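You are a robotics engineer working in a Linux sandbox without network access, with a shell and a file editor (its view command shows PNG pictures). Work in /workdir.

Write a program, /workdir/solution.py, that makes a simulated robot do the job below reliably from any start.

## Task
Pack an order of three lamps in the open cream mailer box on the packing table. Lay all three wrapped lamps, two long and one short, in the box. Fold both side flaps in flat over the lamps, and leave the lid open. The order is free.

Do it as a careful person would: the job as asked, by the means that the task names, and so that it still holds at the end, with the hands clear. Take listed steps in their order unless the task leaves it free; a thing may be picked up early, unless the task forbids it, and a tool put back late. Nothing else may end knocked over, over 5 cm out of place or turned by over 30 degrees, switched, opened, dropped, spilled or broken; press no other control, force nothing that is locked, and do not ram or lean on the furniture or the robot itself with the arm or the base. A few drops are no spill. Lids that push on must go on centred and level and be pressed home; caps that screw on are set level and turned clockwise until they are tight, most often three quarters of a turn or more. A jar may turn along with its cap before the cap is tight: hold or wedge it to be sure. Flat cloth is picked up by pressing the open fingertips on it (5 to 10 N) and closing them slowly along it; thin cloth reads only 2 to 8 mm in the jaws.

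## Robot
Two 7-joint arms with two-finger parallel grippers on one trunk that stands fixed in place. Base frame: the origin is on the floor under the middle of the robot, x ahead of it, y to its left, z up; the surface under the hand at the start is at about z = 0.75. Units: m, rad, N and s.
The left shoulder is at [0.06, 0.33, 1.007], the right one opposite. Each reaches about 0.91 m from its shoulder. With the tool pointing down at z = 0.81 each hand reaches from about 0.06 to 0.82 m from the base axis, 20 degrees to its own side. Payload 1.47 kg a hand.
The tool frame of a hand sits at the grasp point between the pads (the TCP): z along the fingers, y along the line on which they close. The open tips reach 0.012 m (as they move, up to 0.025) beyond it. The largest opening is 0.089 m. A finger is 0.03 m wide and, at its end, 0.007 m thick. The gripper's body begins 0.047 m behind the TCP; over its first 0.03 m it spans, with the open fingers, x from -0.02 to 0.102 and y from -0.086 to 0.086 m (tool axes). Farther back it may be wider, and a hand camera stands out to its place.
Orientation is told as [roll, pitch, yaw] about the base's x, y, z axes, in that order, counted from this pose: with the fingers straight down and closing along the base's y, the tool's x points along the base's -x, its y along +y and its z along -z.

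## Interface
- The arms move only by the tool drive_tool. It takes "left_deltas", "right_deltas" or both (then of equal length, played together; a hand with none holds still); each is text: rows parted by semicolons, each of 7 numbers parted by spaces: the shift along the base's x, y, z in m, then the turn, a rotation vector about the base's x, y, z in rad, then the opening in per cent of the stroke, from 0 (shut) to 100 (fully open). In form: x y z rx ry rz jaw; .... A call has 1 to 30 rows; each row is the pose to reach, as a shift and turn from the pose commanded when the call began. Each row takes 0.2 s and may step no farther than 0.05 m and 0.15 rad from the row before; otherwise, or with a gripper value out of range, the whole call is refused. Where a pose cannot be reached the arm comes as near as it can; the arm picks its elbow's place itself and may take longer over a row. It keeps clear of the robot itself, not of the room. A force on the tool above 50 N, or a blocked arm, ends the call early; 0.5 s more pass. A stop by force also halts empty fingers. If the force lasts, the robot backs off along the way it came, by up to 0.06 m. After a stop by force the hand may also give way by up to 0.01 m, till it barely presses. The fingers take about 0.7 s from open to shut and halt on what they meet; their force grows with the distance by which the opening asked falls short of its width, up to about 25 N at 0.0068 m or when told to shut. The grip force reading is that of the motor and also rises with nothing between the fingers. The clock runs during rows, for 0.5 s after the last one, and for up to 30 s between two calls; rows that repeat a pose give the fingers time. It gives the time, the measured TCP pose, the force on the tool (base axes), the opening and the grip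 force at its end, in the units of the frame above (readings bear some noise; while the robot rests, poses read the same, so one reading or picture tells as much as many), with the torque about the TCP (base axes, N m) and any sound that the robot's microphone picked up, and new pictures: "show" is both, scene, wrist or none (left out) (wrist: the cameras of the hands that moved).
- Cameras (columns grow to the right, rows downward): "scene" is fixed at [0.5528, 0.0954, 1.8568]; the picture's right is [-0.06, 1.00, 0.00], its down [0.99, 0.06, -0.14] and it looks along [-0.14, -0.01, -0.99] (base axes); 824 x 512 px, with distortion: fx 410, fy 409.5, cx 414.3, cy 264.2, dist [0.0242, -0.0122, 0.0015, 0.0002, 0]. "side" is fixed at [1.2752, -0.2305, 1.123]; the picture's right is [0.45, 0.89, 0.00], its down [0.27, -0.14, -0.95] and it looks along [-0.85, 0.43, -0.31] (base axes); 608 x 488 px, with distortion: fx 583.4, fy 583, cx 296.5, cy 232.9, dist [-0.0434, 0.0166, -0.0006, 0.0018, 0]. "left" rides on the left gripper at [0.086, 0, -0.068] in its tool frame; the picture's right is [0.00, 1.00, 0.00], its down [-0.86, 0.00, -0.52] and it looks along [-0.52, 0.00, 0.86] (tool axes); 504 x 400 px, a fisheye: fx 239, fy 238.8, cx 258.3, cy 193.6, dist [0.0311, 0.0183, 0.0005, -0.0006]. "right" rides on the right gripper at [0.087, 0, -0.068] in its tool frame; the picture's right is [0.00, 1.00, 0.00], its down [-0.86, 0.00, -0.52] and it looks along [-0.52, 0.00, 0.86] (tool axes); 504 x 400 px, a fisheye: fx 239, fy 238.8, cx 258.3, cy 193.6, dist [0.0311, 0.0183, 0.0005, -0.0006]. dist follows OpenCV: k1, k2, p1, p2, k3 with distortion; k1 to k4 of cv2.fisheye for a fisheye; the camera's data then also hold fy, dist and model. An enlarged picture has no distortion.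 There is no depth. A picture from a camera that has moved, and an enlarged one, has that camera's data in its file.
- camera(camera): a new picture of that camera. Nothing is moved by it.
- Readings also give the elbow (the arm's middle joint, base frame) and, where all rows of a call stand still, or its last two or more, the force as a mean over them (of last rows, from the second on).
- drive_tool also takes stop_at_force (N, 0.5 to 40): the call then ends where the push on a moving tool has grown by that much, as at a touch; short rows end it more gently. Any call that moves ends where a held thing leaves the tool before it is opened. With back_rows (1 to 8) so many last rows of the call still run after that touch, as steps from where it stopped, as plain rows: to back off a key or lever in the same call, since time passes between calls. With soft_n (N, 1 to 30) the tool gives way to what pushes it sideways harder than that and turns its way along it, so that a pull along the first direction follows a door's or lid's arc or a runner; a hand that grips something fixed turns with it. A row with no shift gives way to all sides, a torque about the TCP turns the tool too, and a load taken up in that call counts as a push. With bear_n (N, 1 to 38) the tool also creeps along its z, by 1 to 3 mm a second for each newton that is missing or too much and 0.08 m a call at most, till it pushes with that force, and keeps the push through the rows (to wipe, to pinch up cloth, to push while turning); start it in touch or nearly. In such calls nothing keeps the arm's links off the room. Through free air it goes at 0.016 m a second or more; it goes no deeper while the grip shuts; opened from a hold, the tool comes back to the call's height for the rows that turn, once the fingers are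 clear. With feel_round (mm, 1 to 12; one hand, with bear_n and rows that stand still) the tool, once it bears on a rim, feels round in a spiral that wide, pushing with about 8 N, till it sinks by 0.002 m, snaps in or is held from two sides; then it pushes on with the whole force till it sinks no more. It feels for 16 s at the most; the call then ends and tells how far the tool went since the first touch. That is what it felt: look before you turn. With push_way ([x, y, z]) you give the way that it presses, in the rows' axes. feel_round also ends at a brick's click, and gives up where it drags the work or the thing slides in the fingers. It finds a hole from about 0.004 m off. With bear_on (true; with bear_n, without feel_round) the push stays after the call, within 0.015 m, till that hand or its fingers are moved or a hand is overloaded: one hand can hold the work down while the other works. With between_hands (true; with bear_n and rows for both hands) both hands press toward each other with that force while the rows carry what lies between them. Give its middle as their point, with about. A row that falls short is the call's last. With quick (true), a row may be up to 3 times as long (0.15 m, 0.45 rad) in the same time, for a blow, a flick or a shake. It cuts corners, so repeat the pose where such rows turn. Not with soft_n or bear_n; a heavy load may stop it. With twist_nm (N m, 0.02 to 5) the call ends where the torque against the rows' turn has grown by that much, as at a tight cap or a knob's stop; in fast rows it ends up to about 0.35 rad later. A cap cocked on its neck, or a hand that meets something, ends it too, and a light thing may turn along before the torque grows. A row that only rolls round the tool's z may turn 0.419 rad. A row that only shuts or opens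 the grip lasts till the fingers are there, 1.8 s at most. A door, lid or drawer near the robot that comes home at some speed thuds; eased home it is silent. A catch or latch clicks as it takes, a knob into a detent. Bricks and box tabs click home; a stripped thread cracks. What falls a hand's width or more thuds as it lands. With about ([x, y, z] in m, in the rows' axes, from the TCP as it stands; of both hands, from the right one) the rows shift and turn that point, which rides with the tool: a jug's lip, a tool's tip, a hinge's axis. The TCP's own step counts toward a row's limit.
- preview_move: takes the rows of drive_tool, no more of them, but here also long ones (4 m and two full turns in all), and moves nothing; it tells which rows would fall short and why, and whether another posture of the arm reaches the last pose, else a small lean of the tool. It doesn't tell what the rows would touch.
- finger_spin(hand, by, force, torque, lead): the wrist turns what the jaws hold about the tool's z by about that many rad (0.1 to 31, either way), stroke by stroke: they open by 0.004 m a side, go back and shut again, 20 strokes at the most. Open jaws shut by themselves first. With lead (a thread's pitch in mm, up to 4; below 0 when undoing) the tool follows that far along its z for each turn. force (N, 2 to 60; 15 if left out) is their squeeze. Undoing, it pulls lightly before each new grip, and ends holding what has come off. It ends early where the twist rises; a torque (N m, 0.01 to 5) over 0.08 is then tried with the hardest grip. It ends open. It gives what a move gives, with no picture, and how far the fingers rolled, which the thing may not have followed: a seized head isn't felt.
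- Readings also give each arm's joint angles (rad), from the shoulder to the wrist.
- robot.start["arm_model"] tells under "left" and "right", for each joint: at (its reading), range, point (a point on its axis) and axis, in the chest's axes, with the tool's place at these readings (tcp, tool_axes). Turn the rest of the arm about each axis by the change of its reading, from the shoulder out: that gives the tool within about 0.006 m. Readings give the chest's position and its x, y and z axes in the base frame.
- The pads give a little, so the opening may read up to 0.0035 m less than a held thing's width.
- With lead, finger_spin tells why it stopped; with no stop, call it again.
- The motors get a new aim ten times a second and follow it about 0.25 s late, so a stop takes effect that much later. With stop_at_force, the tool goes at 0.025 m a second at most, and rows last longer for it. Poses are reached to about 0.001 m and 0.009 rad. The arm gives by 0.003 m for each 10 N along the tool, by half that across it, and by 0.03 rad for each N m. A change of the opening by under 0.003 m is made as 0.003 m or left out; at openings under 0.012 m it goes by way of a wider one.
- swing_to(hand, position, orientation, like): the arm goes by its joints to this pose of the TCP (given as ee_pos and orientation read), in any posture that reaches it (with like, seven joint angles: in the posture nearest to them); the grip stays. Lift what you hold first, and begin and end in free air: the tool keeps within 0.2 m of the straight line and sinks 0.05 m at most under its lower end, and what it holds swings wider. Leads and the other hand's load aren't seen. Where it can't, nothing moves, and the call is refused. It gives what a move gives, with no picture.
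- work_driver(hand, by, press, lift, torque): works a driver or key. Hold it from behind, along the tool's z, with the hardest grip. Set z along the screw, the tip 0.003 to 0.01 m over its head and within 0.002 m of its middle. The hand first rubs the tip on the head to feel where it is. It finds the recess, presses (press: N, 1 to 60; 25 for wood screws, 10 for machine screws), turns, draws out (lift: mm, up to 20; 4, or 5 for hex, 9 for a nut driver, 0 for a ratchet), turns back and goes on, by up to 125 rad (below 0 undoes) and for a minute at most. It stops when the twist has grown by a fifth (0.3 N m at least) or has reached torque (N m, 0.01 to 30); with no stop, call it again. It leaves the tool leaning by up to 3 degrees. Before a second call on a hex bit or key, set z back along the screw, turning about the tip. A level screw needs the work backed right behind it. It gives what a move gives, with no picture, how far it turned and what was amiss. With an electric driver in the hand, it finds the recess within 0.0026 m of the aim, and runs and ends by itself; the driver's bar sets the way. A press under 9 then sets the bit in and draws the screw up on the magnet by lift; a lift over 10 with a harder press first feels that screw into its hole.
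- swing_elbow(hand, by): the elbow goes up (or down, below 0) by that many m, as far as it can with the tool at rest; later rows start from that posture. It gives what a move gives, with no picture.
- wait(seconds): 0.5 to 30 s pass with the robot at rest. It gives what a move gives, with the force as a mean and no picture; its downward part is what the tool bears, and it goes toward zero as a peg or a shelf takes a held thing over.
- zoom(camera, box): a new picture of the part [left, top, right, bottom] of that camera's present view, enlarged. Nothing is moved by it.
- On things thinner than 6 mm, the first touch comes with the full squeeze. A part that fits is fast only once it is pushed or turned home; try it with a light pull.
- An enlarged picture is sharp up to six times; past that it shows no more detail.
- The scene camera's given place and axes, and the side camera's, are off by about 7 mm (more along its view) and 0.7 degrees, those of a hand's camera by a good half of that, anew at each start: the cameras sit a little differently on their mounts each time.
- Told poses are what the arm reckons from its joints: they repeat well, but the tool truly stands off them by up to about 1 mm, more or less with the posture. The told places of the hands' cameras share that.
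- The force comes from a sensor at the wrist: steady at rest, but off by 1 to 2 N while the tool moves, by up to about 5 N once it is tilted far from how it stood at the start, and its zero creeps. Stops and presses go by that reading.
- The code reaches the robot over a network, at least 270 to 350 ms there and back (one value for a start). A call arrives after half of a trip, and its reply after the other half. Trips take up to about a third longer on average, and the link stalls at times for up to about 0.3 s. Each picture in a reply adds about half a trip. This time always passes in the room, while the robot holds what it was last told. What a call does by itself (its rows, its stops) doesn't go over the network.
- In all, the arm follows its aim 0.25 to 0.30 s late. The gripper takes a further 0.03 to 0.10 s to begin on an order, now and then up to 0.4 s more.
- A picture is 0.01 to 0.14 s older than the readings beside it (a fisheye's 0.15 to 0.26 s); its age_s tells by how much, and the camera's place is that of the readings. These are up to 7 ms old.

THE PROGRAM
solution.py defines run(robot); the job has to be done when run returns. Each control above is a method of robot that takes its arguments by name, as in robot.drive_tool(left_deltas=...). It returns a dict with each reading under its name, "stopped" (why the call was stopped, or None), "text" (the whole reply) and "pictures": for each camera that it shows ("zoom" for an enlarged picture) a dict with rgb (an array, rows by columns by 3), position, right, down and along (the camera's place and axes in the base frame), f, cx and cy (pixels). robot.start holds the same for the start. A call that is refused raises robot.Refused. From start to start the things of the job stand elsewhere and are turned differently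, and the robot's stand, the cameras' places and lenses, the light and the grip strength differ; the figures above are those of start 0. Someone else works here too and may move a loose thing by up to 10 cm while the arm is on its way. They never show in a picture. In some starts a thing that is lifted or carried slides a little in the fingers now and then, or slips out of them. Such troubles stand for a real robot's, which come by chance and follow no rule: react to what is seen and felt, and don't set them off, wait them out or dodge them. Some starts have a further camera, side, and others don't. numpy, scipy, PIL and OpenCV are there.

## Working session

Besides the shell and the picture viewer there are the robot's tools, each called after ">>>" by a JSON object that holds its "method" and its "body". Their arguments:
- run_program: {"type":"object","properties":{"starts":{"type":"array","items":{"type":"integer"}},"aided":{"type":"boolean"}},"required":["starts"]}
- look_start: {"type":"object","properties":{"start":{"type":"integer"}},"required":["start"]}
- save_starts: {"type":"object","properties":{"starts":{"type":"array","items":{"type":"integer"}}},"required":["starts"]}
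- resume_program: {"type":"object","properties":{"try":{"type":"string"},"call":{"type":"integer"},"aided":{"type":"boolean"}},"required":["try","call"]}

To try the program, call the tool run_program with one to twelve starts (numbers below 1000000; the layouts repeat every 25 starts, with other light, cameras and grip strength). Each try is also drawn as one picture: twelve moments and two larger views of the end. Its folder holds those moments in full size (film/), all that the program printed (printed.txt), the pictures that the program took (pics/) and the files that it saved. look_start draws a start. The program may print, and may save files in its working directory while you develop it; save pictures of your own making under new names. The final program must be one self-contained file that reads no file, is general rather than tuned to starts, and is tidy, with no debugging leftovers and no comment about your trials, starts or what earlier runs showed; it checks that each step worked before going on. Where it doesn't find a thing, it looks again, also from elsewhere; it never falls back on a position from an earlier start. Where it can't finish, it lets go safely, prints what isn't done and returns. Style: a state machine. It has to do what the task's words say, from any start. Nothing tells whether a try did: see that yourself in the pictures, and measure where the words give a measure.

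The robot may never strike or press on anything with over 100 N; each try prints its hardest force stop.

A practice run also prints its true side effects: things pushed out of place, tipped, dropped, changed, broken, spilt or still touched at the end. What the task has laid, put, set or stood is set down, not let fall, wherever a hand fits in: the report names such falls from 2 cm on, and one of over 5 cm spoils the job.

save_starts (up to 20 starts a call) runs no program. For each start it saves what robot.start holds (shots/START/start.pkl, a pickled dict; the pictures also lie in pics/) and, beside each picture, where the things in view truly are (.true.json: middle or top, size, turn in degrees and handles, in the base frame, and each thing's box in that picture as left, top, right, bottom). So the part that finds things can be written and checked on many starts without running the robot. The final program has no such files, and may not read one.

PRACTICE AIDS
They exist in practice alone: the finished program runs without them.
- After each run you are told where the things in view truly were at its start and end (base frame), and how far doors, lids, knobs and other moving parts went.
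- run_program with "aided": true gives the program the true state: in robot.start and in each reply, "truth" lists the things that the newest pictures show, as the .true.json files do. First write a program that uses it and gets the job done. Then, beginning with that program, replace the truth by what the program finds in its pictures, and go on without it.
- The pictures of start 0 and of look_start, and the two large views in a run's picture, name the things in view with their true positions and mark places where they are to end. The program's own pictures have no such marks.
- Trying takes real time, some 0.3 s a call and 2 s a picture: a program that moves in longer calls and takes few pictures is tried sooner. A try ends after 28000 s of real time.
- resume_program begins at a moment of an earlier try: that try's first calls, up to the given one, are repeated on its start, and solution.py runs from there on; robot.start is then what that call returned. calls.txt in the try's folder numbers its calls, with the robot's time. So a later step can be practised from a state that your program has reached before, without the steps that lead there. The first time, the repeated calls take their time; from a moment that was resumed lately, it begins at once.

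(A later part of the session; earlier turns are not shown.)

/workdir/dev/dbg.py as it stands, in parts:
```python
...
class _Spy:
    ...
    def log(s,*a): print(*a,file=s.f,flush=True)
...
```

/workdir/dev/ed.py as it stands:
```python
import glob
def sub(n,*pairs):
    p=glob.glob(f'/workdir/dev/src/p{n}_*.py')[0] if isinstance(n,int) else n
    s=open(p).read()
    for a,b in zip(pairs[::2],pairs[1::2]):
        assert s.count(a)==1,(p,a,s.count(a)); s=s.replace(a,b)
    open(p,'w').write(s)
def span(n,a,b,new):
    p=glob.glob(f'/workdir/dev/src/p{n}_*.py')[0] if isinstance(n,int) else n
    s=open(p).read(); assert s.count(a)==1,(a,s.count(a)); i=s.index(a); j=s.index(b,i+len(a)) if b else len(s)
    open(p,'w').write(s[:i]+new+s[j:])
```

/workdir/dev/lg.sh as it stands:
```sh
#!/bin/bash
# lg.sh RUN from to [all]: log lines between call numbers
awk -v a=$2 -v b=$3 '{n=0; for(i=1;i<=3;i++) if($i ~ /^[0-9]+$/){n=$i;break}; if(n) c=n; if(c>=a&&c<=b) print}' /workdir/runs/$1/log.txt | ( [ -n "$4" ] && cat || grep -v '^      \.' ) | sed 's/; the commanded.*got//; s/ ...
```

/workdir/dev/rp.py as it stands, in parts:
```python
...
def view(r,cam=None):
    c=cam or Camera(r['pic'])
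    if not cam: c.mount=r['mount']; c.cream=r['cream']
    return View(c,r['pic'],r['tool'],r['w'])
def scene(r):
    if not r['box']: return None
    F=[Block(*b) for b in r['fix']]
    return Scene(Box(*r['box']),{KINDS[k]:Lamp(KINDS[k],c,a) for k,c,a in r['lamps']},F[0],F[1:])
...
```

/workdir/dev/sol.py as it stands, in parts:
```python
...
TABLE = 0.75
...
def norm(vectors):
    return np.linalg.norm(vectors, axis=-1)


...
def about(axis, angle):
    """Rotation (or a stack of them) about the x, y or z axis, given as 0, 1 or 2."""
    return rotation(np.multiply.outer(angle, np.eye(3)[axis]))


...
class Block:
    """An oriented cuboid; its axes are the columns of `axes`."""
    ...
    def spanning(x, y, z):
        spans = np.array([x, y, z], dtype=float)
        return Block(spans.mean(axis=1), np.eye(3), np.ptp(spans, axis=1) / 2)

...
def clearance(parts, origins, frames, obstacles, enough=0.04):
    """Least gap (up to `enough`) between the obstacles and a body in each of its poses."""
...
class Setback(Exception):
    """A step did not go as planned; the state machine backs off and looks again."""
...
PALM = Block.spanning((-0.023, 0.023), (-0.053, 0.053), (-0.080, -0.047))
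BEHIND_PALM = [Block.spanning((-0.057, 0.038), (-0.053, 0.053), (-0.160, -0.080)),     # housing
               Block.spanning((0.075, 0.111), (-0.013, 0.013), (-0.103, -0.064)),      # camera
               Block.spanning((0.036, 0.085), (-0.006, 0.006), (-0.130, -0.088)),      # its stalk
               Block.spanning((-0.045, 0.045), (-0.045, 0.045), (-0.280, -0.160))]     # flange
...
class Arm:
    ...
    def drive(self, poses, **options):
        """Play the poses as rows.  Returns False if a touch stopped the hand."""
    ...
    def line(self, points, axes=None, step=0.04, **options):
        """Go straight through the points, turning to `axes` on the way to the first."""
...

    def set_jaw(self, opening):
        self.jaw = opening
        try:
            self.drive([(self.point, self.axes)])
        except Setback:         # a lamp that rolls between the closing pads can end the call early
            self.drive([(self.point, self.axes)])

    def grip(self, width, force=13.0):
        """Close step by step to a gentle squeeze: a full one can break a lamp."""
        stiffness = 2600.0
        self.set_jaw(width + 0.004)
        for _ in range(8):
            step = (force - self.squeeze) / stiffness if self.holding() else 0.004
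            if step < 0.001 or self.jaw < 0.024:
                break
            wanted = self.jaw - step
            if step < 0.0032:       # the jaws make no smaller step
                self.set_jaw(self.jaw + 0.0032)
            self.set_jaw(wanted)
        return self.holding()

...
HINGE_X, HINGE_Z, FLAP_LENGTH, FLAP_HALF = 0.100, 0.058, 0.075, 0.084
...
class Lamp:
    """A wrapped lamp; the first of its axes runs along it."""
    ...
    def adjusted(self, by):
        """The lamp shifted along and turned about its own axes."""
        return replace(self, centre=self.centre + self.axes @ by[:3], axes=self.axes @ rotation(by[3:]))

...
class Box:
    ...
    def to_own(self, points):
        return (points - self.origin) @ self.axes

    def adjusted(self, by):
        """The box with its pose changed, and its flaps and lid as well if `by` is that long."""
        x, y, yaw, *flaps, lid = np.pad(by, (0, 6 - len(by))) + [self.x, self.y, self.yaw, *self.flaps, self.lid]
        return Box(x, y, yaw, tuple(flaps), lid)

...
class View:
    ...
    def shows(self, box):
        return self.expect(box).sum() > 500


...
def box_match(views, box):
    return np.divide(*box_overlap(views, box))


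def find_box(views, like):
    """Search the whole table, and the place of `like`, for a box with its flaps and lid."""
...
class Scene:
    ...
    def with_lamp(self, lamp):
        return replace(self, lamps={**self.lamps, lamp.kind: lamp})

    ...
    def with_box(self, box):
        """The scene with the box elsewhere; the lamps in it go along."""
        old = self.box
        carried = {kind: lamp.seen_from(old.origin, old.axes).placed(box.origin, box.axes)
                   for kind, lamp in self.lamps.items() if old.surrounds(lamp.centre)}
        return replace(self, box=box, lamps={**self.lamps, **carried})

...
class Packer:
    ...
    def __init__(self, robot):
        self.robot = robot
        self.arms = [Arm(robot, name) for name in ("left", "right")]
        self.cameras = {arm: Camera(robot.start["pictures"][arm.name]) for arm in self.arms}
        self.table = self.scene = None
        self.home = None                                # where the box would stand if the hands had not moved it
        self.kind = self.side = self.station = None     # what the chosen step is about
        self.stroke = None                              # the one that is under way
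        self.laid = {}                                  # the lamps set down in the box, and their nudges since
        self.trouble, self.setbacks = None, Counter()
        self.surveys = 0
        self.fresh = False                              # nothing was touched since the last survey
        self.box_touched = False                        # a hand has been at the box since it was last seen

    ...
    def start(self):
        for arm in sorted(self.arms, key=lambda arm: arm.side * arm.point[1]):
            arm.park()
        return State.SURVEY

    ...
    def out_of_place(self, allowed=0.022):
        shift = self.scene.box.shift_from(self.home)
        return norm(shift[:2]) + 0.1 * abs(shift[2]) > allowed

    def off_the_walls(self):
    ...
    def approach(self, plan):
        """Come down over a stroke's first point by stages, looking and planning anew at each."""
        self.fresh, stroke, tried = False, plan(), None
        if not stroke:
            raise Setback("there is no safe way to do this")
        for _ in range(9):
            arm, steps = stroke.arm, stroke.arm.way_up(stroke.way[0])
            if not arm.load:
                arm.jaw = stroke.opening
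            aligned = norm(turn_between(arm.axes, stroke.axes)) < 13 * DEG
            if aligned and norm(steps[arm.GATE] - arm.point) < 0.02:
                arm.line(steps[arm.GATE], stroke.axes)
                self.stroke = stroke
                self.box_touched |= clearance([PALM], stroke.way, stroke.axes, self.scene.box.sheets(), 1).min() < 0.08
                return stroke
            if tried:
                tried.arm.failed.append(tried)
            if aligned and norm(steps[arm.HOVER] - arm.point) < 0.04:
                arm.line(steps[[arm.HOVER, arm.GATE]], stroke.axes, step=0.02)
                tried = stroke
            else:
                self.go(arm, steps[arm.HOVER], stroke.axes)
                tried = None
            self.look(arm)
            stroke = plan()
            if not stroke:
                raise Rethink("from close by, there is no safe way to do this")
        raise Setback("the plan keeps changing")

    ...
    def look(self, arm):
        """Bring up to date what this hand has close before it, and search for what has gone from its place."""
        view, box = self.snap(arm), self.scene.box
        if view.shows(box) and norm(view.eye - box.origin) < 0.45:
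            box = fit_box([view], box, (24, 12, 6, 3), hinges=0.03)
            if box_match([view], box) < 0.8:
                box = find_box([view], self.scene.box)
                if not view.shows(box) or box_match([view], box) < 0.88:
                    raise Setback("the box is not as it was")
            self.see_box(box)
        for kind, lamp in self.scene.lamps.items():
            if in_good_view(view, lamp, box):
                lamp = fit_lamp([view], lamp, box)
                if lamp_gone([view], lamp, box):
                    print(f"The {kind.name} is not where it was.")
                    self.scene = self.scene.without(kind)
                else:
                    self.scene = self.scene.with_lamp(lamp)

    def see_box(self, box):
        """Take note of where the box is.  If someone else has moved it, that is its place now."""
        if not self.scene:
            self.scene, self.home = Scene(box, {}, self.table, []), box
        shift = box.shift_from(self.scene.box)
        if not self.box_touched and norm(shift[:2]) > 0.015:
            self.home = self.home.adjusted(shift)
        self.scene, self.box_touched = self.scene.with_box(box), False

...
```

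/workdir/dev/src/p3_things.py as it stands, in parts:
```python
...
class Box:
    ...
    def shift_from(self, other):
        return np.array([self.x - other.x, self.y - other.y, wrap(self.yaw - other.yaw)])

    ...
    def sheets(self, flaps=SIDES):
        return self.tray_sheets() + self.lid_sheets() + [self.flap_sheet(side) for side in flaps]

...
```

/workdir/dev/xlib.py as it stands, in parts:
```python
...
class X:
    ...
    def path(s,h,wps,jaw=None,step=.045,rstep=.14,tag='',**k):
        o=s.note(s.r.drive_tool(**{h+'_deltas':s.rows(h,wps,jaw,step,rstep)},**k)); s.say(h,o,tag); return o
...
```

```bash
cd /workdir; cat dev/build.sh; python - <<'E'
import sys; sys.path.insert(0,'dev')
from ed import *
span(2,'    def set_jaw(self, opening):','    def grip(self','''    def set_jaw(self, opening):
        self.jaw = opening
        with suppress(Setback):         # a lamp that rolls between the closing pads can end the call early
            self.drive([(self.point, self.axes)])
        if self.width < opening - 0.004:
            self.drive([(self.point, self.axes)] * 3)

''')
E
cat > dev/fault.py <<'E'

# ======== own fault injection (practice only)
import zlib as _z
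class _F(_P):
    def __init__(s,r):
        super().__init__(r); s.rng=np.random.default_rng(_z.crc32(r.start['pictures']['left']['rgb'].tobytes())+SEED)
        s.left=dict(FAULTS); s.nl=0
    def jolt(s,lo=0.03):
        a=s.rng.uniform(0,6.28); return np.r_[s.rng.uniform(lo,0.1)*np.array([np.cos(a),np.sin(a)]),s.rng.uniform(-.5,.5)]
    def want(s,k,p):
        if s.left.get(k,0)>0 and s.rng.random()<p: s.left[k]-=1; return True
    def look(s,arm):
        if s.now=='pick' and not arm.load and s.kind in s.scene.lamps and arm.point[2]>TABLE+.1 and s.want('lamp',.3):
            j=s.jolt(); l=s.scene.lamps[s.kind]; s.robot.log('FAULT lamp',s.robot.n,j*[1e3,1e3,57])
            s.scene=s.scene.with_lamp(Lamp(l.kind,l.centre+[j[0],j[1],0],about(2,j[2])@l.axes))
            if arm.point[2]>TABLE+.2 or norm(arm.point-s.scene.box.origin)>.42:
                with suppress(Setback): arm.line(arm.point+[j[0],j[1],0])
        if s.now in('lay','nudge','fold','slide') and not s.stroke and s.want('box',.15):
            j=s.jolt()*[1,1,.6]; s.robot.log('FAULT box',s.robot.n,j*[1e3,1e3,57])
            s.scene=s.scene.with_box(s.scene.box.adjusted(j)); s.home=s.home.adjusted(j)
        return super().look(arm)
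    def drop(s,arm):
        s.robot.log('FAULT drop',s.robot.n,s.scene.box.to_own(arm.point)*1e3); j=arm.jaw
        for o in (arm.width+.006,j): arm.jaw=o; arm.drive([(arm.point,arm.axes)])
    def go(s,arm,point,axes):
        if arm.load and s.now=='lay' and s.want('drop',.5):
            f=s.rng.uniform(*DROP_AT); super().go(arm,arm.point+min(f,1)*(point-arm.point),axes if f>.5 else arm.axes)
            if f>1: arm.line(arm.point-[0,0,.1])
            s.drop(arm)
            if f>1: return
        super().go(arm,point,axes)
def run(robot):
    p=_F(_Spy(robot))
    try: p.run()
    finally: _pk.dump(p.shots,open('shots.pkl','wb'))
E
(cat dev/dbg.py dev/fault.py; echo "SEED=0; FAULTS=dict(lamp=2,box=2,drop=0); DROP_AT=(0.2,1.3)") > dev/tail.py; bash dev/build.sh dev/tail.py; cat dev/sm.py; rm -rf runs/00* runs/01[0-5]*/pics runs/01[0-5]*/film
```

```text
#!/bin/bash
cd /workdir; cat dev/src/p*.py > dev/sol.py; cat dev/sol.py "$@" > solution.py
"""summary of runs: python dev/sm.py PREFIX"""
import sys,glob,re
for d in sorted(glob.glob(f'/workdir/runs/{sys.argv[1]}*'),key=lambda s:int(s.split('start')[-1])):
    out=[]
    for l in open(d+'/log.txt'):
        w=l.split()
        if l.startswith('SETBACK'): out.append('\n    <<'+w[2]+' '+l.split('(',1)[1].strip()[1:-2][:150]+'>>')
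        elif l[0].isupper(): out.append(w[0][:4].lower()+(':'+w[3][:4] if w[0]=='PICK' else '')+w[1])
        elif w[0]=='stroke': out[-1]+=f'({w[1][0]} {w[2]} {w[3]} {w[4]})'.replace(' r0 ',' ').replace(' r-0 ',' ')
        elif w[0]=='!' and ('as was asked' not in l): out.append('!'+' '.join(w[1:])[:70])
    print(d.split('/')[-1],' '.join(out))
```

>>> {"method": "run_program", "body": {"starts": [37,38,39,40,41,42], "aided": true}}

```text
start 37: the program ran to its end; ended at 500 s after 223 calls; force stops 0; side effects: none; picture: runs/020_start37/film.png
truly, at the start (base frame, m): long wrapped lamp middle [0.441, 0.033, 0.771], turned -89.0 degrees; mailer box top [0.828, 0.137, 0.753], turned 35.0 degrees; long wrapped lamp middle [0.349, -0.159, 0.771], turned -165.0 degrees; short wrapped lamp middle [0.302, 0.274, 0.771], turned 174.0 degrees; mailer box right flap middle [0.918, 0.204, 0.843], turned to 110.0 degrees (shut 0.0, open 180.0); mailer box left flap middle [0.735, 0.073, 0.843], turned to 110.0 degrees (shut 0.0, open 180.0); mailer box tuck flap middle [0.669, 0.359, 0.824], turned to 68.0 degrees (shut 90.0, open 0.0); blue bin middle [0.699, -0.282, 0.815], turned -96.0 degrees; mailer box lid middle [0.724, 0.283, 0.81], turned to 180.9 degrees (shut 0.0, open 180.0); large bubble wrap sheet middle [0.711, -0.284, 0.774], its own corners [[0.585, -0.173, 0.793], [0.556, -0.364, 0.786], [0.849, -0.394, 0.789], [0.859, -0.202, 0.789]], 89% lying open; small bubble wrap sheet middle [0.699, -0.283, 0.755], its own corners [[0.562, -0.185, 0.755], [0.547, -0.356, 0.755], [0.836, -0.382, 0.755], [0.851, -0.211, 0.755]], 100% lying open; small bubble wrap sheet middle [0.707, -0.282, 0.76], its own corners [[0.572, -0.181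, 0.76], [0.554, -0.352, 0.76], [0.842, -0.383, 0.76], [0.86, -0.212, 0.76]], 100% lying open; small bubble wrap sheet middle [0.717, -0.284, 0.765], its own corners [[0.581, -0.185, 0.765], [0.565, -0.356, 0.765], [0.853, -0.384, 0.764], [0.87, -0.212, 0.765]], 100% lying open
truly, at the end (base frame, m): long wrapped lamp middle [0.789, 0.198, 0.774], turned -53.0 degrees; mailer box top [0.826, 0.141, 0.753], turned 36.0 degrees; long wrapped lamp middle [0.866, 0.1, 0.774], turned -48.0 degrees; short wrapped lamp middle [0.814, 0.141, 0.774], turned -55.0 degrees; mailer box right flap middle [0.875, 0.18, 0.808], turned to -0.0 degrees (shut 0.0, open 180.0); mailer box left flap middle [0.774, 0.107, 0.808], turned to -0.0 degrees (shut 0.0, open 180.0); white weighing tray middle [0.595, 0.608, 0.762], turned -90.0 degrees; green pass sticker middle [0.55, 0.701, 0.751], turned -90.0 degrees
truly, parts that move: mailer box right flap turns from 0 (shut) to 180 (open) degrees: 110 at the start, -0 to 110.1 on the way, -0 at the end; mailer box left flap turns from 0 (shut) to 180 (open) degrees: 110 at the start, -0 to 113.7 on the way, -0 at the end; mailer box tuck flap turns from 90 (shut) to 0 (open) degrees: 68 at the start, 67.9 to 68 on the way, 67.9 at the end; mailer box lid turns from 0 (shut) to 180 (open) degrees: 180.9 at the start, 180.9 to 183.1 on the way, 183.1 at the end
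The thick long lamp is not where it was.
pick: the thick long lamp has to be found again
The thick long lamp is not where it was.
pick: the thick long lamp has to be found again
All three lamps lie in the box, both side flaps are folded in, and the lid is open.

start 38: the program ran to its end; ended at 502 s after 224 calls; force stops 0; side effects: none; picture: runs/020_start38/film.png
truly, at the start (base frame, m): long wrapped lamp middle [0.589, -0.079, 0.771], turned -11.0 degrees; mailer box top [0.8, 0.188, 0.753], turned -101.0 degrees; long wrapped lamp middle [0.405, -0.155, 0.771], turned -111.0 degrees; short wrapped lamp middle [0.433, 0.348, 0.771], turned -153.0 degrees; mailer box right flap middle [0.781, 0.077, 0.843], turned to 110.0 degrees (shut 0.0, open 180.0); mailer box left flap middle [0.824, 0.298, 0.843], turned to 110.0 degrees (shut 0.0, open 180.0)
truly, at the end (base frame, m): long wrapped lamp middle [0.738, 0.212, 0.774], turned -16.0 degrees; mailer box top [0.801, 0.188, 0.753], turned -101.0 degrees; long wrapped lamp middle [0.858, 0.188, 0.774], turned -3.0 degrees; short wrapped lamp middle [0.794, 0.179, 0.774], turned 167.0 degrees; mailer box right flap middle [0.792, 0.126, 0.808], turned to -0.0 degrees (shut 0.0, open 180.0); mailer box left flap middle [0.816, 0.249, 0.808], turned to -0.0 degrees (shut 0.0, open 180.0)
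truly, parts that move: mailer box right flap turns from 0 (shut) to 180 (open) degrees: 110 at the start, -0 to 111.7 on the way, -0 at the end; mailer box left flap turns from 0 (shut) to 180 (open) degrees: 110 at the start, -0 to 110.1 on the way, -0 at the end; mailer box lid turns from 0 (shut) to 180 (open) degrees: 180.9 at the start, 180.9 to 182.9 on the way, 182.9 at the end; mailer box tuck flap turns from 90 (shut) to 0 (open) degrees: 68 at the start, 67.9 to 68 on the way, 67.9 at the end
The thin long lamp is not where it was.
pick: the thin long lamp has to be found again
The short lamp is not where it was.
pick: the short lamp has to be found again
All three lamps lie in the box, both side flaps are folded in, and the lid is open.

start 39: the program ran to its end; ended at 445 s after 210 calls; force stops 0; side effects: box was pushed out of place; picture: runs/020_start39/film.png
truly, at the start (base frame, m): long wrapped lamp middle [0.323, -0.03, 0.771], turned -46.0 degrees; mailer box top [0.763, 0.06, 0.753], turned 128.0 degrees; long wrapped lamp middle [0.301, -0.376, 0.771], turned -54.0 degrees; short wrapped lamp middle [0.304, 0.244, 0.771], turned -51.0 degrees; mailer box right flap middle [0.691, 0.146, 0.843], turned to 110.0 degrees (shut 0.0, open 180.0); mailer box left flap middle [0.831, -0.03, 0.843], turned to 110.0 degrees (shut 0.0, open 180.0); mailer box tuck flap middle [0.549, -0.111, 0.824], turned to 68.0 degrees (shut 90.0, open 0.0); mailer box lid middle [0.622, -0.052, 0.81], turned to 180.9 degrees (shut 0.0, open 180.0)
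truly, at the end (base frame, m): long wrapped lamp middle [0.877, 0.164, 0.774], turned 54.0 degrees; mailer box top [0.84, 0.109, 0.753], turned 142.0 degrees; long wrapped lamp middle [0.834, 0.118, 0.774], turned -127.0 degrees; short wrapped lamp middle [0.804, 0.055, 0.774], turned 54.0 degrees; mailer box right flap middle [0.789, 0.146, 0.808], turned to -0.0 degrees (shut 0.0, open 180.0); mailer box left flap middle [0.889, 0.069, 0.808], turned to -0.0 degrees (shut 0.0, open 180.0); green pass sticker middle [0.55, 0.601, 0.751], turned -90.0 degrees; white weighing tray middle [0.595, 0.508, 0.762], turned -90.0 degrees; parcel scale tare button middle [0.538, 0.74, 0.769], slid to -0.0 (shut 0.0, open 0.002); green pass sticker middle [0.6, 0.605, 0.751], turned -80.0 degrees; sticker sheet middle [0.6, 0.605, 0.75], turned -86.0 degrees
truly, parts that move: mailer box right flap turns from 0 (shut) to 180 (open) degrees: 110 at the start, -0 to 110.9 on the way, -0 at the end; mailer box left flap turns from 0 (shut) to 180 (open) degrees: 110 at the start, -0 to 110.1 on the way, -0 at the end; mailer box tuck flap turns from 90 (shut) to 0 (open) degrees: 68 at the start, 67.9 to 68 on the way, 67.9 at the end; mailer box lid turns from 0 (shut) to 180 (open) degrees: 180.9 at the start, 180.9 to 182.3 on the way, 182.3 at the end; parcel scale tare button slides from 0 (shut) to 2 (open) mm: -0 at the start, -0 to -0 on the way, -0 at the end
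All three lamps lie in the box, both side flaps are folded in, and the lid is open.

start 40: the program ran to its end; ended at 364 s after 163 calls; force stops 0; side effects: none; picture: runs/020_start40/film.png
truly, at the start (base frame, m): long wrapped lamp middle [0.315, 0.049, 0.771], turned -91.0 degrees; mailer box top [0.703, 0.074, 0.753], turned -111.0 degrees; long wrapped lamp middle [0.339, -0.355, 0.771], turned 131.0 degrees; short wrapped lamp middle [0.406, 0.293, 0.771], turned 81.0 degrees; mailer box right flap middle [0.666, -0.032, 0.843], turned to 110.0 degrees (shut 0.0, open 180.0); mailer box left flap middle [0.745, 0.178, 0.843], turned to 110.0 degrees (shut 0.0, open 180.0); blue bin middle [0.699, -0.332, 0.815], turned -96.0 degrees; large bubble wrap sheet middle [0.711, -0.334, 0.774], its own corners [[0.585, -0.223, 0.793], [0.556, -0.414, 0.786], [0.849, -0.444, 0.789], [0.859, -0.252, 0.789]], 89% lying open; small bubble wrap sheet middle [0.699, -0.333, 0.755], its own corners [[0.562, -0.235, 0.755], [0.547, -0.406, 0.755], [0.836, -0.432, 0.755], [0.851, -0.261, 0.755]], 100% lying open; small bubble wrap sheet middle [0.707, -0.332, 0.76], its own corners [[0.572, -0.231, 0.76], [0.554, -0.402, 0.76], [0.842, -0.433, 0.76], [0.86, -0.262, 0.76]], 100% lying open; mailer box middle [0.703, 0.074, 0.78], turned -111.0 degrees; small bubble wrap sheet middle [0.717, -0.334, 0.765], its own corners [[0.581, -0.235, 0.765], [0.565, -0.406, 0.765], [0.853, -0.434, 0.764], [0.87, -0.262, 0.765]], 100% lying open
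truly, at the end (base frame, m): long wrapped lamp middle [0.767, 0.056, 0.774], turned 166.0 degrees; mailer box top [0.704, 0.073, 0.753], turned -110.0 degrees; long wrapped lamp middle [0.655, 0.103, 0.774], turned 153.0 degrees; short wrapped lamp middle [0.706, 0.06, 0.774], turned 158.0 degrees; mailer box right flap middle [0.684, 0.013, 0.808], turned to -0.0 degrees (shut 0.0, open 180.0); mailer box left flap middle [0.728, 0.131, 0.808], turned to -0.0 degrees (shut 0.0, open 180.0); green pass sticker middle [0.55, 0.651, 0.751], turned -90.0 degrees; white weighing tray middle [0.595, 0.558, 0.762], turned -90.0 degrees
truly, parts that move: mailer box right flap turns from 0 (shut) to 180 (open) degrees: 110 at the start, -0 to 110.1 on the way, -0 at the end; mailer box left flap turns from 0 (shut) to 180 (open) degrees: 110 at the start, -0 to 110.1 on the way, -0 at the end; mailer box lid turns from 0 (shut) to 180 (open) degrees: 180.9 at the start, 180.9 to 182.1 on the way, 182.1 at the end; mailer box tuck flap turns from 90 (shut) to 0 (open) degrees: 68 at the start, 67.9 to 68 on the way, 67.9 at the end
All three lamps lie in the box, both side flaps are folded in, and the lid is open.

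start 41: the program ran to its end; ended at 429 s after 193 calls; force stops 0; side effects: none; picture: runs/020_start41/film.png
truly, at the start (base frame, m): long wrapped lamp middle [0.405, -0.012, 0.771], turned 118.0 degrees; mailer box top [0.726, 0.061, 0.753], turned 171.0 degrees; long wrapped lamp middle [0.324, -0.296, 0.771], turned -34.0 degrees; short wrapped lamp middle [0.454, 0.281, 0.771], turned -130.0 degrees; mailer box right flap middle [0.614, 0.076, 0.843], turned to 110.0 degrees (shut 0.0, open 180.0); mailer box left flap middle [0.837, 0.041, 0.843], turned to 110.0 degrees (shut 0.0, open 180.0); mailer box tuck flap middle [0.685, -0.209, 0.824], turned to 68.0 degrees (shut 90.0, open 0.0); mailer box lid middle [0.698, -0.117, 0.81], turned to 180.9 degrees (shut 0.0, open 180.0)
truly, at the end (base frame, m): long wrapped lamp middle [0.72, -0.007, 0.774], turned 83.0 degrees; mailer box top [0.726, 0.06, 0.753], turned 171.0 degrees; long wrapped lamp middle [0.741, 0.12, 0.774], turned 81.0 degrees; short wrapped lamp middle [0.727, 0.056, 0.774], turned -101.0 degrees; mailer box right flap middle [0.663, 0.067, 0.808], turned to -0.0 degrees (shut 0.0, open 180.0); mailer box left flap middle [0.788, 0.048, 0.808], turned to -0.0 degrees (shut 0.0, open 180.0); green pass sticker middle [0.55, 0.601, 0.751], turned -90.0 degrees; white weighing tray middle [0.595, 0.508, 0.762], turned -90.0 degrees; parcel scale tare button middle [0.538, 0.74, 0.769], slid to -0.0 (shut 0.0, open 0.002); green pass sticker middle [0.6, 0.605, 0.751], turned -80.0 degrees; sticker sheet middle [0.6, 0.605, 0.75], turned -86.0 degrees
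truly, parts that move: mailer box right flap turns from 0 (shut) to 180 (open) degrees: 110 at the start, -0 to 110.1 on the way, -0 at the end; mailer box left flap turns from 0 (shut) to 180 (open) degrees: 110 at the start, -0 to 110.1 on the way, -0 at the end; mailer box tuck flap turns from 90 (shut) to 0 (open) degrees: 68 at the start, 67.9 to 68 on the way, 67.9 at the end; mailer box lid turns from 0 (shut) to 180 (open) degrees: 180.9 at the start, 180.9 to 182.1 on the way, 182.1 at the end; parcel scale tare button slides from 0 (shut) to 2 (open) mm: -0 at the start, -0 to -0 on the way, -0 at the end
The short lamp is not where it was.
pick: the short lamp has to be found again
All three lamps lie in the box, both side flaps are folded in, and the lid is open.

start 42: the program ran to its end; ended at 426 s after 190 calls; force stops 0; side effects: none; picture: runs/020_start42/film.png
truly, at the start (base frame, m): long wrapped lamp middle [0.297, 0.225, 0.771], turned 172.0 degrees; mailer box top [0.674, 0.125, 0.753], turned -68.0 degrees; long wrapped lamp middle [0.319, -0.257, 0.771], turned -160.0 degrees; short wrapped lamp middle [0.437, 0.331, 0.771], turned 66.0 degrees; mailer box right flap middle [0.718, 0.021, 0.843], turned to 110.0 degrees (shut 0.0, open 180.0); mailer box left flap middle [0.634, 0.23, 0.843], turned to 110.0 degrees (shut 0.0, open 180.0); blue bin middle [0.649, -0.282, 0.815], turned -96.0 degrees; mailer box middle [0.674, 0.125, 0.78], turned -68.0 degrees; large bubble wrap sheet middle [0.661, -0.284, 0.774], its own corners [[0.535, -0.173, 0.793], [0.506, -0.364, 0.786], [0.799, -0.394, 0.789], [0.809, -0.202, 0.789]], 89% lying open; small bubble wrap sheet middle [0.649, -0.283, 0.755], its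 own corners [[0.512, -0.185, 0.755], [0.497, -0.356, 0.755], [0.786, -0.382, 0.755], [0.801, -0.211, 0.755]], 100% lying open; small bubble wrap sheet middle [0.657, -0.282, 0.76], its own corners [[0.522, -0.181, 0.76], [0.504, -0.352, 0.76], [0.792, -0.383, 0.76], [0.81, -0.212, 0.76]], 100% lying open; small bubble wrap sheet middle [0.667, -0.284, 0.765], its own corners [[0.531, -0.185, 0.765], [0.515, -0.356, 0.765], [0.803, -0.384, 0.764], [0.82, -0.212, 0.765]], 100% lying open
truly, at the end (base frame, m): long wrapped lamp middle [0.614, 0.095, 0.774], turned 25.0 degrees; mailer box top [0.673, 0.125, 0.753], turned -68.0 degrees; long wrapped lamp middle [0.733, 0.14, 0.774], turned -166.0 degrees; short wrapped lamp middle [0.665, 0.131, 0.774], turned 20.0 degrees; mailer box right flap middle [0.699, 0.068, 0.808], turned to -0.0 degrees (shut 0.0, open 180.0); mailer box left flap middle [0.652, 0.184, 0.808], turned to -0.0 degrees (shut 0.0, open 180.0); white weighing tray middle [0.545, 0.608, 0.762], turned -90.0 degrees; green pass sticker middle [0.55, 0.705, 0.751], turned -80.0 degrees; sticker sheet middle [0.55, 0.705, 0.75], turned -86.0 degrees
truly, parts that move: mailer box right flap turns from 0 (shut) to 180 (open) degrees: 110 at the start, -0 to 110.1 on the way, -0 at the end; mailer box left flap turns from 0 (shut) to 180 (open) degrees: 110 at the start, -0 to 110.1 on the way, -0 at the end; mailer box lid turns from 0 (shut) to 180 (open) degrees: 180.9 at the start, 180.9 to 182.4 on the way, 182.4 at the end; mailer box tuck flap turns from 90 (shut) to 0 (open) degrees: 68 at the start, 67.9 to 68 on the way, 67.9 at the end
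The short lamp is not where it was.
fold: the left hand felt nothing under it
Not done: the box is not back in its place.
```

```bash
cd /workdir; sed -i "s/out.append(w\[0\]\[:4\].lower()+(':'+w\[3\]\[:4\] if w\[0\]=='PICK' else '')+w\[1\])/out.append(' '.join(w) if w[0]=='FAULT' else w[0][:4].lower()+(':'+w[3][:4] if w[0]=='PICK' else '')+w[1])/" dev/sm.py; cat > dev/s.sh <<'E'
python /workdir/dev/sm.py $1 | sed 's/([lr] p[^)]*)//g; s/; the commanded[^>]*//; s/stopped in//g; s/ row 1 (.... hand): the held thing left the tool; the com//g' | cut -c1-${2:-420}
E
bash dev/s.sh 020_start39; bash dev/s.sh 020_start42; bash dev/s.sh 020_start40;  grep -h '^[A-Z]' runs/020_start39/log.txt runs/020_start42/log.txt| grep -v SETB | awk '{printf "%s %s %s%s%s; ", $1,$2,$(NF-2),$(NF-1),$NF}' | cut -c1-1500
```

```text
020_start39 surv2 pick:thin20 lay34 FAULT box 35 [76.6 51.3 14.2] FAULT box 37 [83.9 2.3 14.5] nudg44 pick:shor52 FAULT lamp 55 [-29.7 13.4 26.8] FAULT lamp 61 [-34.3 -63.6 28.1] lay84 nudg94 pick:thic102 stag118 pick:thic128 lay144 fold154 slid166 fold179 surv191 done210
020_start42 surv2 pick:thic20 lay35 nudg45 pick:thin53 lay69 nudg79 pick:shor87 FAULT lamp 88 [23.9 29. 18.8] lay102 fold112 FAULT box 115 [-98.9 -9. -17.1] FAULT box 118 [-0.5 83.5 1.8] 
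    <<128 the left hand felt nothing under it>> surv129 fold147 fold158 surv170 done190
020_start40 surv2 pick:thin20 lay34 nudg44 pick:thic55 FAULT lamp 58 [ 25.5 -53.4 27.4] lay76 nudg86 pick:shor96 FAULT lamp 100 [ 12.3 32.9 -18.6] lay112 fold122 fold133 surv144 done163
SURVEY 2 NoneslidNone; PICK 20 [0.0.0.]; LAY 34 [0.0.0.]; FAULT box [76.651.314.2]; FAULT box [83.92.314.5]; NUDGE 44 [-77.8-51.6-13.9]; PICK 52 [-78.9-53.5-13.9]; FAULT lamp [-29.713.426.8]; FAULT lamp [-34.3-63.628.1]; LAY 84 [-78.9-53.5-13.9]; NUDGE 94 -53.2-14.]; PICK 102 [-78.4-53.2-14.1]; STAGE 118 [-78.4-53.2-14.1]; PICK 128 [-77.3-54.6-14.4]; LAY 144 [-77.3-54.6-14.4]; FOLD 154 [-77.3-52.7-14.2]; SLIDE 166 [-77.8-51.6-13.8]; FOLD 179 1.6-1.-0.3]; SURVEY 191 -1.6-0.]; DONE 210 [-0.4-2.4-0.1]; SURVEY 2 NoneslidNone; PICK 20 [0.0.0.]; LAY 35 [0.0.0.]; NUDGE 45 0.10.]; PICK 53 [-0.50.7-0.1]; LAY 69 [-0.50.7-0.1]; NUDGE 79 [-0.30.6-0.1]; PICK 87 [-2.0.3-0.1]; FAULT lamp [23.929.18.8]; LAY 102 [-2.0.3-0.1]; FOLD 112 [-1.70.6-0.1]; FAULT box [-98.9-9.-17.1]; FAULT box [-0.583.51.8]; SURVEY 129 -2.3-11.20.4]; FOLD 147 [-68.452.6-94.6]; FOLD 158 [-68.652.7-94.6]; SURVEY 170 [-68.752.2-94.9]; DONE 190 [-68.252.6-94.6]; 
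```

```bash
cd /workdir; for r in 37 38 39 40 41 42; do grep -A1 'FAULT box' runs/020_start$r/log.txt | grep -v '^--' | sed 's/f\[.*| / /; s/true.*//; s/  */ /g' | paste - - ; done; bash dev/lg.sh 020_start42 116 129 | sed 's/thi.*| / /; s/true.*//'
```

```text
FAULT box 23 [-12.5 -29.6 16.4]	 look 24 l z0.230 m0.96 B(0.829,0.139,35.4) box[ 1.3 2.4 -0.2] 
FAULT box 35 [76.6 51.3 14.2]	 look 36 l z0.250 m0.97 B(0.762,0.059,128.7) box[-1.1 -0.8 0.2] 
FAULT box 37 [83.9 2.3 14.5]	 look 38 l z0.126 m0.96 B(0.763,0.059,128.2) box[ 0.3 -0.9 -0.3] 
FAULT box 149 [ -0.7 -68.2 -12.7]	 look 150 l z0.218 m0.83 B(0.741,0.051,164.9) box[15.2 -9.1 -6.5] 
FAULT box 115 [-98.9 -9. -17.1]	 look 116 l z0.218 m0.93 B(0.738,-0.011,21.7) box[ 64.4 -135.5 89.3] 
FAULT box 118 [-0.5 83.5 1.8]	 look 119 l z0.250 m0.84 B(0.735,0.052,23.8) box[ 61.8 -73.2 91.3] 
 look 116 l z0.218 m0.93 B(0.738,-0.011,21.7) f[110.9 110.4 182.4]  box[ 64.4 -135.5 89.3] 
FAULT box 118 [-0.5 83.5 1.8]
 look 119 l z0.250 m0.84 B(0.735,0.052,23.8) f[110.9 109.6 182.6]  box[ 61.8 -73.2 91.3] 
 look 121 l z0.250 m0.85 B(0.737,0.040,24.5) f[110.9 109.4 182.7]  box[ 63.7 -85. 92.1] 
 look 123 l z0.218 m0.88 B(0.741,0.061,27.2) f[110.9 108.8 182.6]  box[ 67.3 -64. 94.7] 
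 stroke left p0 r0 c-0.8 o0.000 [674.2 96.6 833.8]
SETBACK fold 128 Setback('the left hand felt nothing under it')
SURVEY 129 t273 short lamp -1 slid [ -2.3 -11.2 0.4]
```

```bash
cd /workdir; cat > dev/t12.py <<'E'
import re,glob,sys,numpy as np
R=[]
for f in glob.glob('/workdir/runs/01[89]*/log.txt'):
    last=None; st=''
    for l in open(f):
        if l[0].isupper(): st=l.split()[0]
        m=re.search(r'look (\d+) (\w) z(\S+) m(\S+) B\((.*?)\).*\| (?:box\[(.*?)\])?',l)
        if m:
            b=np.array(eval(m[5]))
            if last is not None and (b!=last).any():
                d=b-last; d[2]=(d[2]+180)%360-180
                R.append((float(m[4]),np.hypot(*d[:2])*1e3,abs(d[2]),f[14:25],m[1],st,m[3],m[6]))
            last=b
print(len(R),np.percentile([r[0] for r in R],[0,1,2,5,10,50]))
for r in sorted(R)[:8]: print(r)
for r in sorted([r for r in R if r[5]!='SLIDE'],key=lambda r:-r[1]-r[2]*2)[:6]: print(r)
E
python dev/t12.py | sed 's/np.float64//g; s/\(\.[0-9][0-9]\)[0-9]*/\1/g'
```

```text
490 [0.77   0.88 0.9    0.92   0.93   0.96  ]
(0.77, (1.00), (0.09), '019_start27', '86', 'PICK', '0.25', ' 0.4 -1.2 -0.1')
(0.84, (1.00), (0.09), '019_start36', '86', 'PICK', '0.25', '-0.6  1.9 -0.3')
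(0.85, (1.41), (0.0), '019_start31', '133', 'FOLD', '0.25', '-0.2  0.9 -0.4')
(0.86, (1.99), (0.09), '019_start35', '167', 'FOLD', '0.25', ' 1.1 -0.5 -0.1')
(0.88, (1.41), (0.20), '019_start30', '39', 'PICK', '0.03', ' 2.4  2.9 -0.2')
(0.89, (1.00), (0.5), '018_start23', '165', 'FOLD', '0.25', ' 0.1 -0.  -0.3')
(0.9, (2.23), (0.0), '018_start22', '140', 'SLIDE', '0.23', ' 1.7 -1.3  0.1')
(0.9, (2.23), (0.0), '019_start35', '157', 'FOLD', '0.25', ' 2.4 -3.8 -0.3')
(0.93, (9.48), (0.20), '019_start27', '163', 'FOLD', '0.25', '-1.3  0.6 -0.2')
(0.95, (9.43), (0.0), '019_start27', '156', 'FOLD', '0.21', ' 2.  -8.5 -0. ')
(0.95, (7.21), (0.40), '019_start34', '150', 'FOLD', '0.25', ' 2.1  3.1 -0.2')
(0.97, (6.08), (0.80), '018_start22', '116', 'LAY', '0.25', '-0.5  2.3  0. ')
(0.93, (7.07), (0.09), '019_start29', '186', 'FOLD', '0.25', '-4.2  1.1  0. ')
(0.91, (7.00), (0.09), '018_start1/', '182', 'FOLD', '0.25', '-7.7  0.4  0.3')
```

```bash
cd /workdir; python - <<'E'
import sys; sys.path.insert(0,'dev')
from ed import *
sub(6,'''            if box_match([view], box) < 0.8:
                box = find_box([view], self.scene.box)
                if not view.shows(box) or box_match([view], box) < 0.88:
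                    raise Setback("the box is not as it was")
''','''            if box_match([view], box) < 0.78 or box.distance_to(self.scene.box) > 0.022:
                raise Setback("the box is not as it was")
''','''        shift = self.scene.box.shift_from(self.home)
        return norm(shift[:2]) + 0.1 * abs(shift[2]) > allowed
''','''        return self.scene.box.distance_to(self.home) > allowed
''','''                self.box_touched |= clearance([PALM], stroke.way, stroke.axes, self.scene.box.sheets(), 1).min() < 0.08
''','''                self.box_pushed |= len(stroke.way) > 1
''','''        self.box_touched = False                        # a hand has been at the box since it was last seen''',
'''        self.box_pushed = False                         # a hand may have shifted the box since it was last seen''',
'''        shift = box.shift_from(self.scene.box)
        if not self.box_touched and norm(shift[:2]) > 0.015:
            self.home = self.home.adjusted(shift)
        self.scene, self.box_touched = self.scene.with_box(box), False''','''        if not self.box_pushed and box.distance_to(self.scene.box) > 0.022:
            self.home = self.home.adjusted(box.shift_from(self.scene.box))
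        self.scene, self.box_pushed = self.scene.with_box(box), False''')
E
sed -n '/^class Box/,/def flap_sheet/p' dev/src/p3_things.py; grep -n PALM dev/src/*
```

```text
class Box:
    """The mailer box.  In its own frame the flaps are at +x and -x and the lid is at +y."""
    x: float
    y: float
    yaw: float
    flaps: tuple = (110 * DEG, 110 * DEG)       # in the order of SIDES; 0 is folded flat
    lid: float = 181 * DEG

    @property
    def origin(self):
        return np.array([self.x, self.y, TABLE])

    @property
    def axes(self):
        return about(2, self.yaw)

    def to_world(self, points):
        return np.asarray(points) @ self.axes.T + self.origin

    def to_own(self, points):
        return (points - self.origin) @ self.axes

    def adjusted(self, by):
        """The box with its pose changed, and its flaps and lid as well if `by` is that long."""
        x, y, yaw, *flaps, lid = np.pad(by, (0, 6 - len(by))) + [self.x, self.y, self.yaw, *self.flaps, self.lid]
        return Box(x, y, yaw, tuple(flaps), lid)

    def shift_from(self, other):
        return np.array([self.x - other.x, self.y - other.y, wrap(self.yaw - other.yaw)])

    def flap(self, side):
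        return self.flaps[SIDES.index(side)]

    def with_flap(self, side, angle):
        return replace(self, flaps=tuple(angle if s == side else self.flap(s) for s in SIDES))

    def surrounds(self, point):
        return bool(np.all(np.abs(self.to_own(point)[..., :2]) < [INNER_X + WALL, INNER_Y + WALL]))

    def flap_sheet(self, side, half=FLAP_HALF, length=FLAP_LENGTH, start=0.0):
dev/src/p2_arm.py:28:PALM = Block.spanning((-0.023, 0.023), (-0.053, 0.053), (-0.080, -0.047))
dev/src/p2_arm.py:29:BEHIND_PALM = [Block.spanning((-0.057, 0.038), (-0.053, 0.053), (-0.160, -0.080)),     # housing
dev/src/p2_arm.py:38:    return finger_blocks(opening) + [PALM] + BEHIND_PALM
```

```bash
cd /workdir; python - <<'E'
import sys; sys.path.insert(0,'dev')
from ed import *
sub(3,'''    def flap(self, side):
''','''    def distance_to(self, other):
        """About how far the walls would have to move to get there."""
        shift = self.shift_from(other)
        return norm(shift[:2]) + HINGE_X * abs(shift[2])

    def flap(self, side):
''')
span(2,'PALM = Block.spanning((-0.023, 0.023), (-0.053','WRIST =','''HAND_BODY = [Block.spanning((-0.023, 0.023), (-0.053, 0.053), (-0.080, -0.047)),       # palm
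             Block.spanning((-0.057, 0.038), (-0.053, 0.053), (-0.160, -0.080)),       # housing
             Block.spanning((0.075, 0.111), (-0.013, 0.013), (-0.103, -0.064)),        # camera
             Block.spanning((0.036, 0.085), (-0.006, 0.006), (-0.130, -0.088)),        # its stalk
             Block.spanning((-0.045, 0.045), (-0.045, 0.045), (-0.280, -0.160))]       # flange
''')
sub(2,'[PALM] + BEHIND_PALM','HAND_BODY')
E
(cat dev/dbg.py dev/fault.py; echo "SEED=0; FAULTS=dict(lamp=0,box=1,drop=2); DROP_AT=(0.4,1.2)") > dev/tail.py; bash dev/build.sh dev/tail.py
```

```text
(no output)
```

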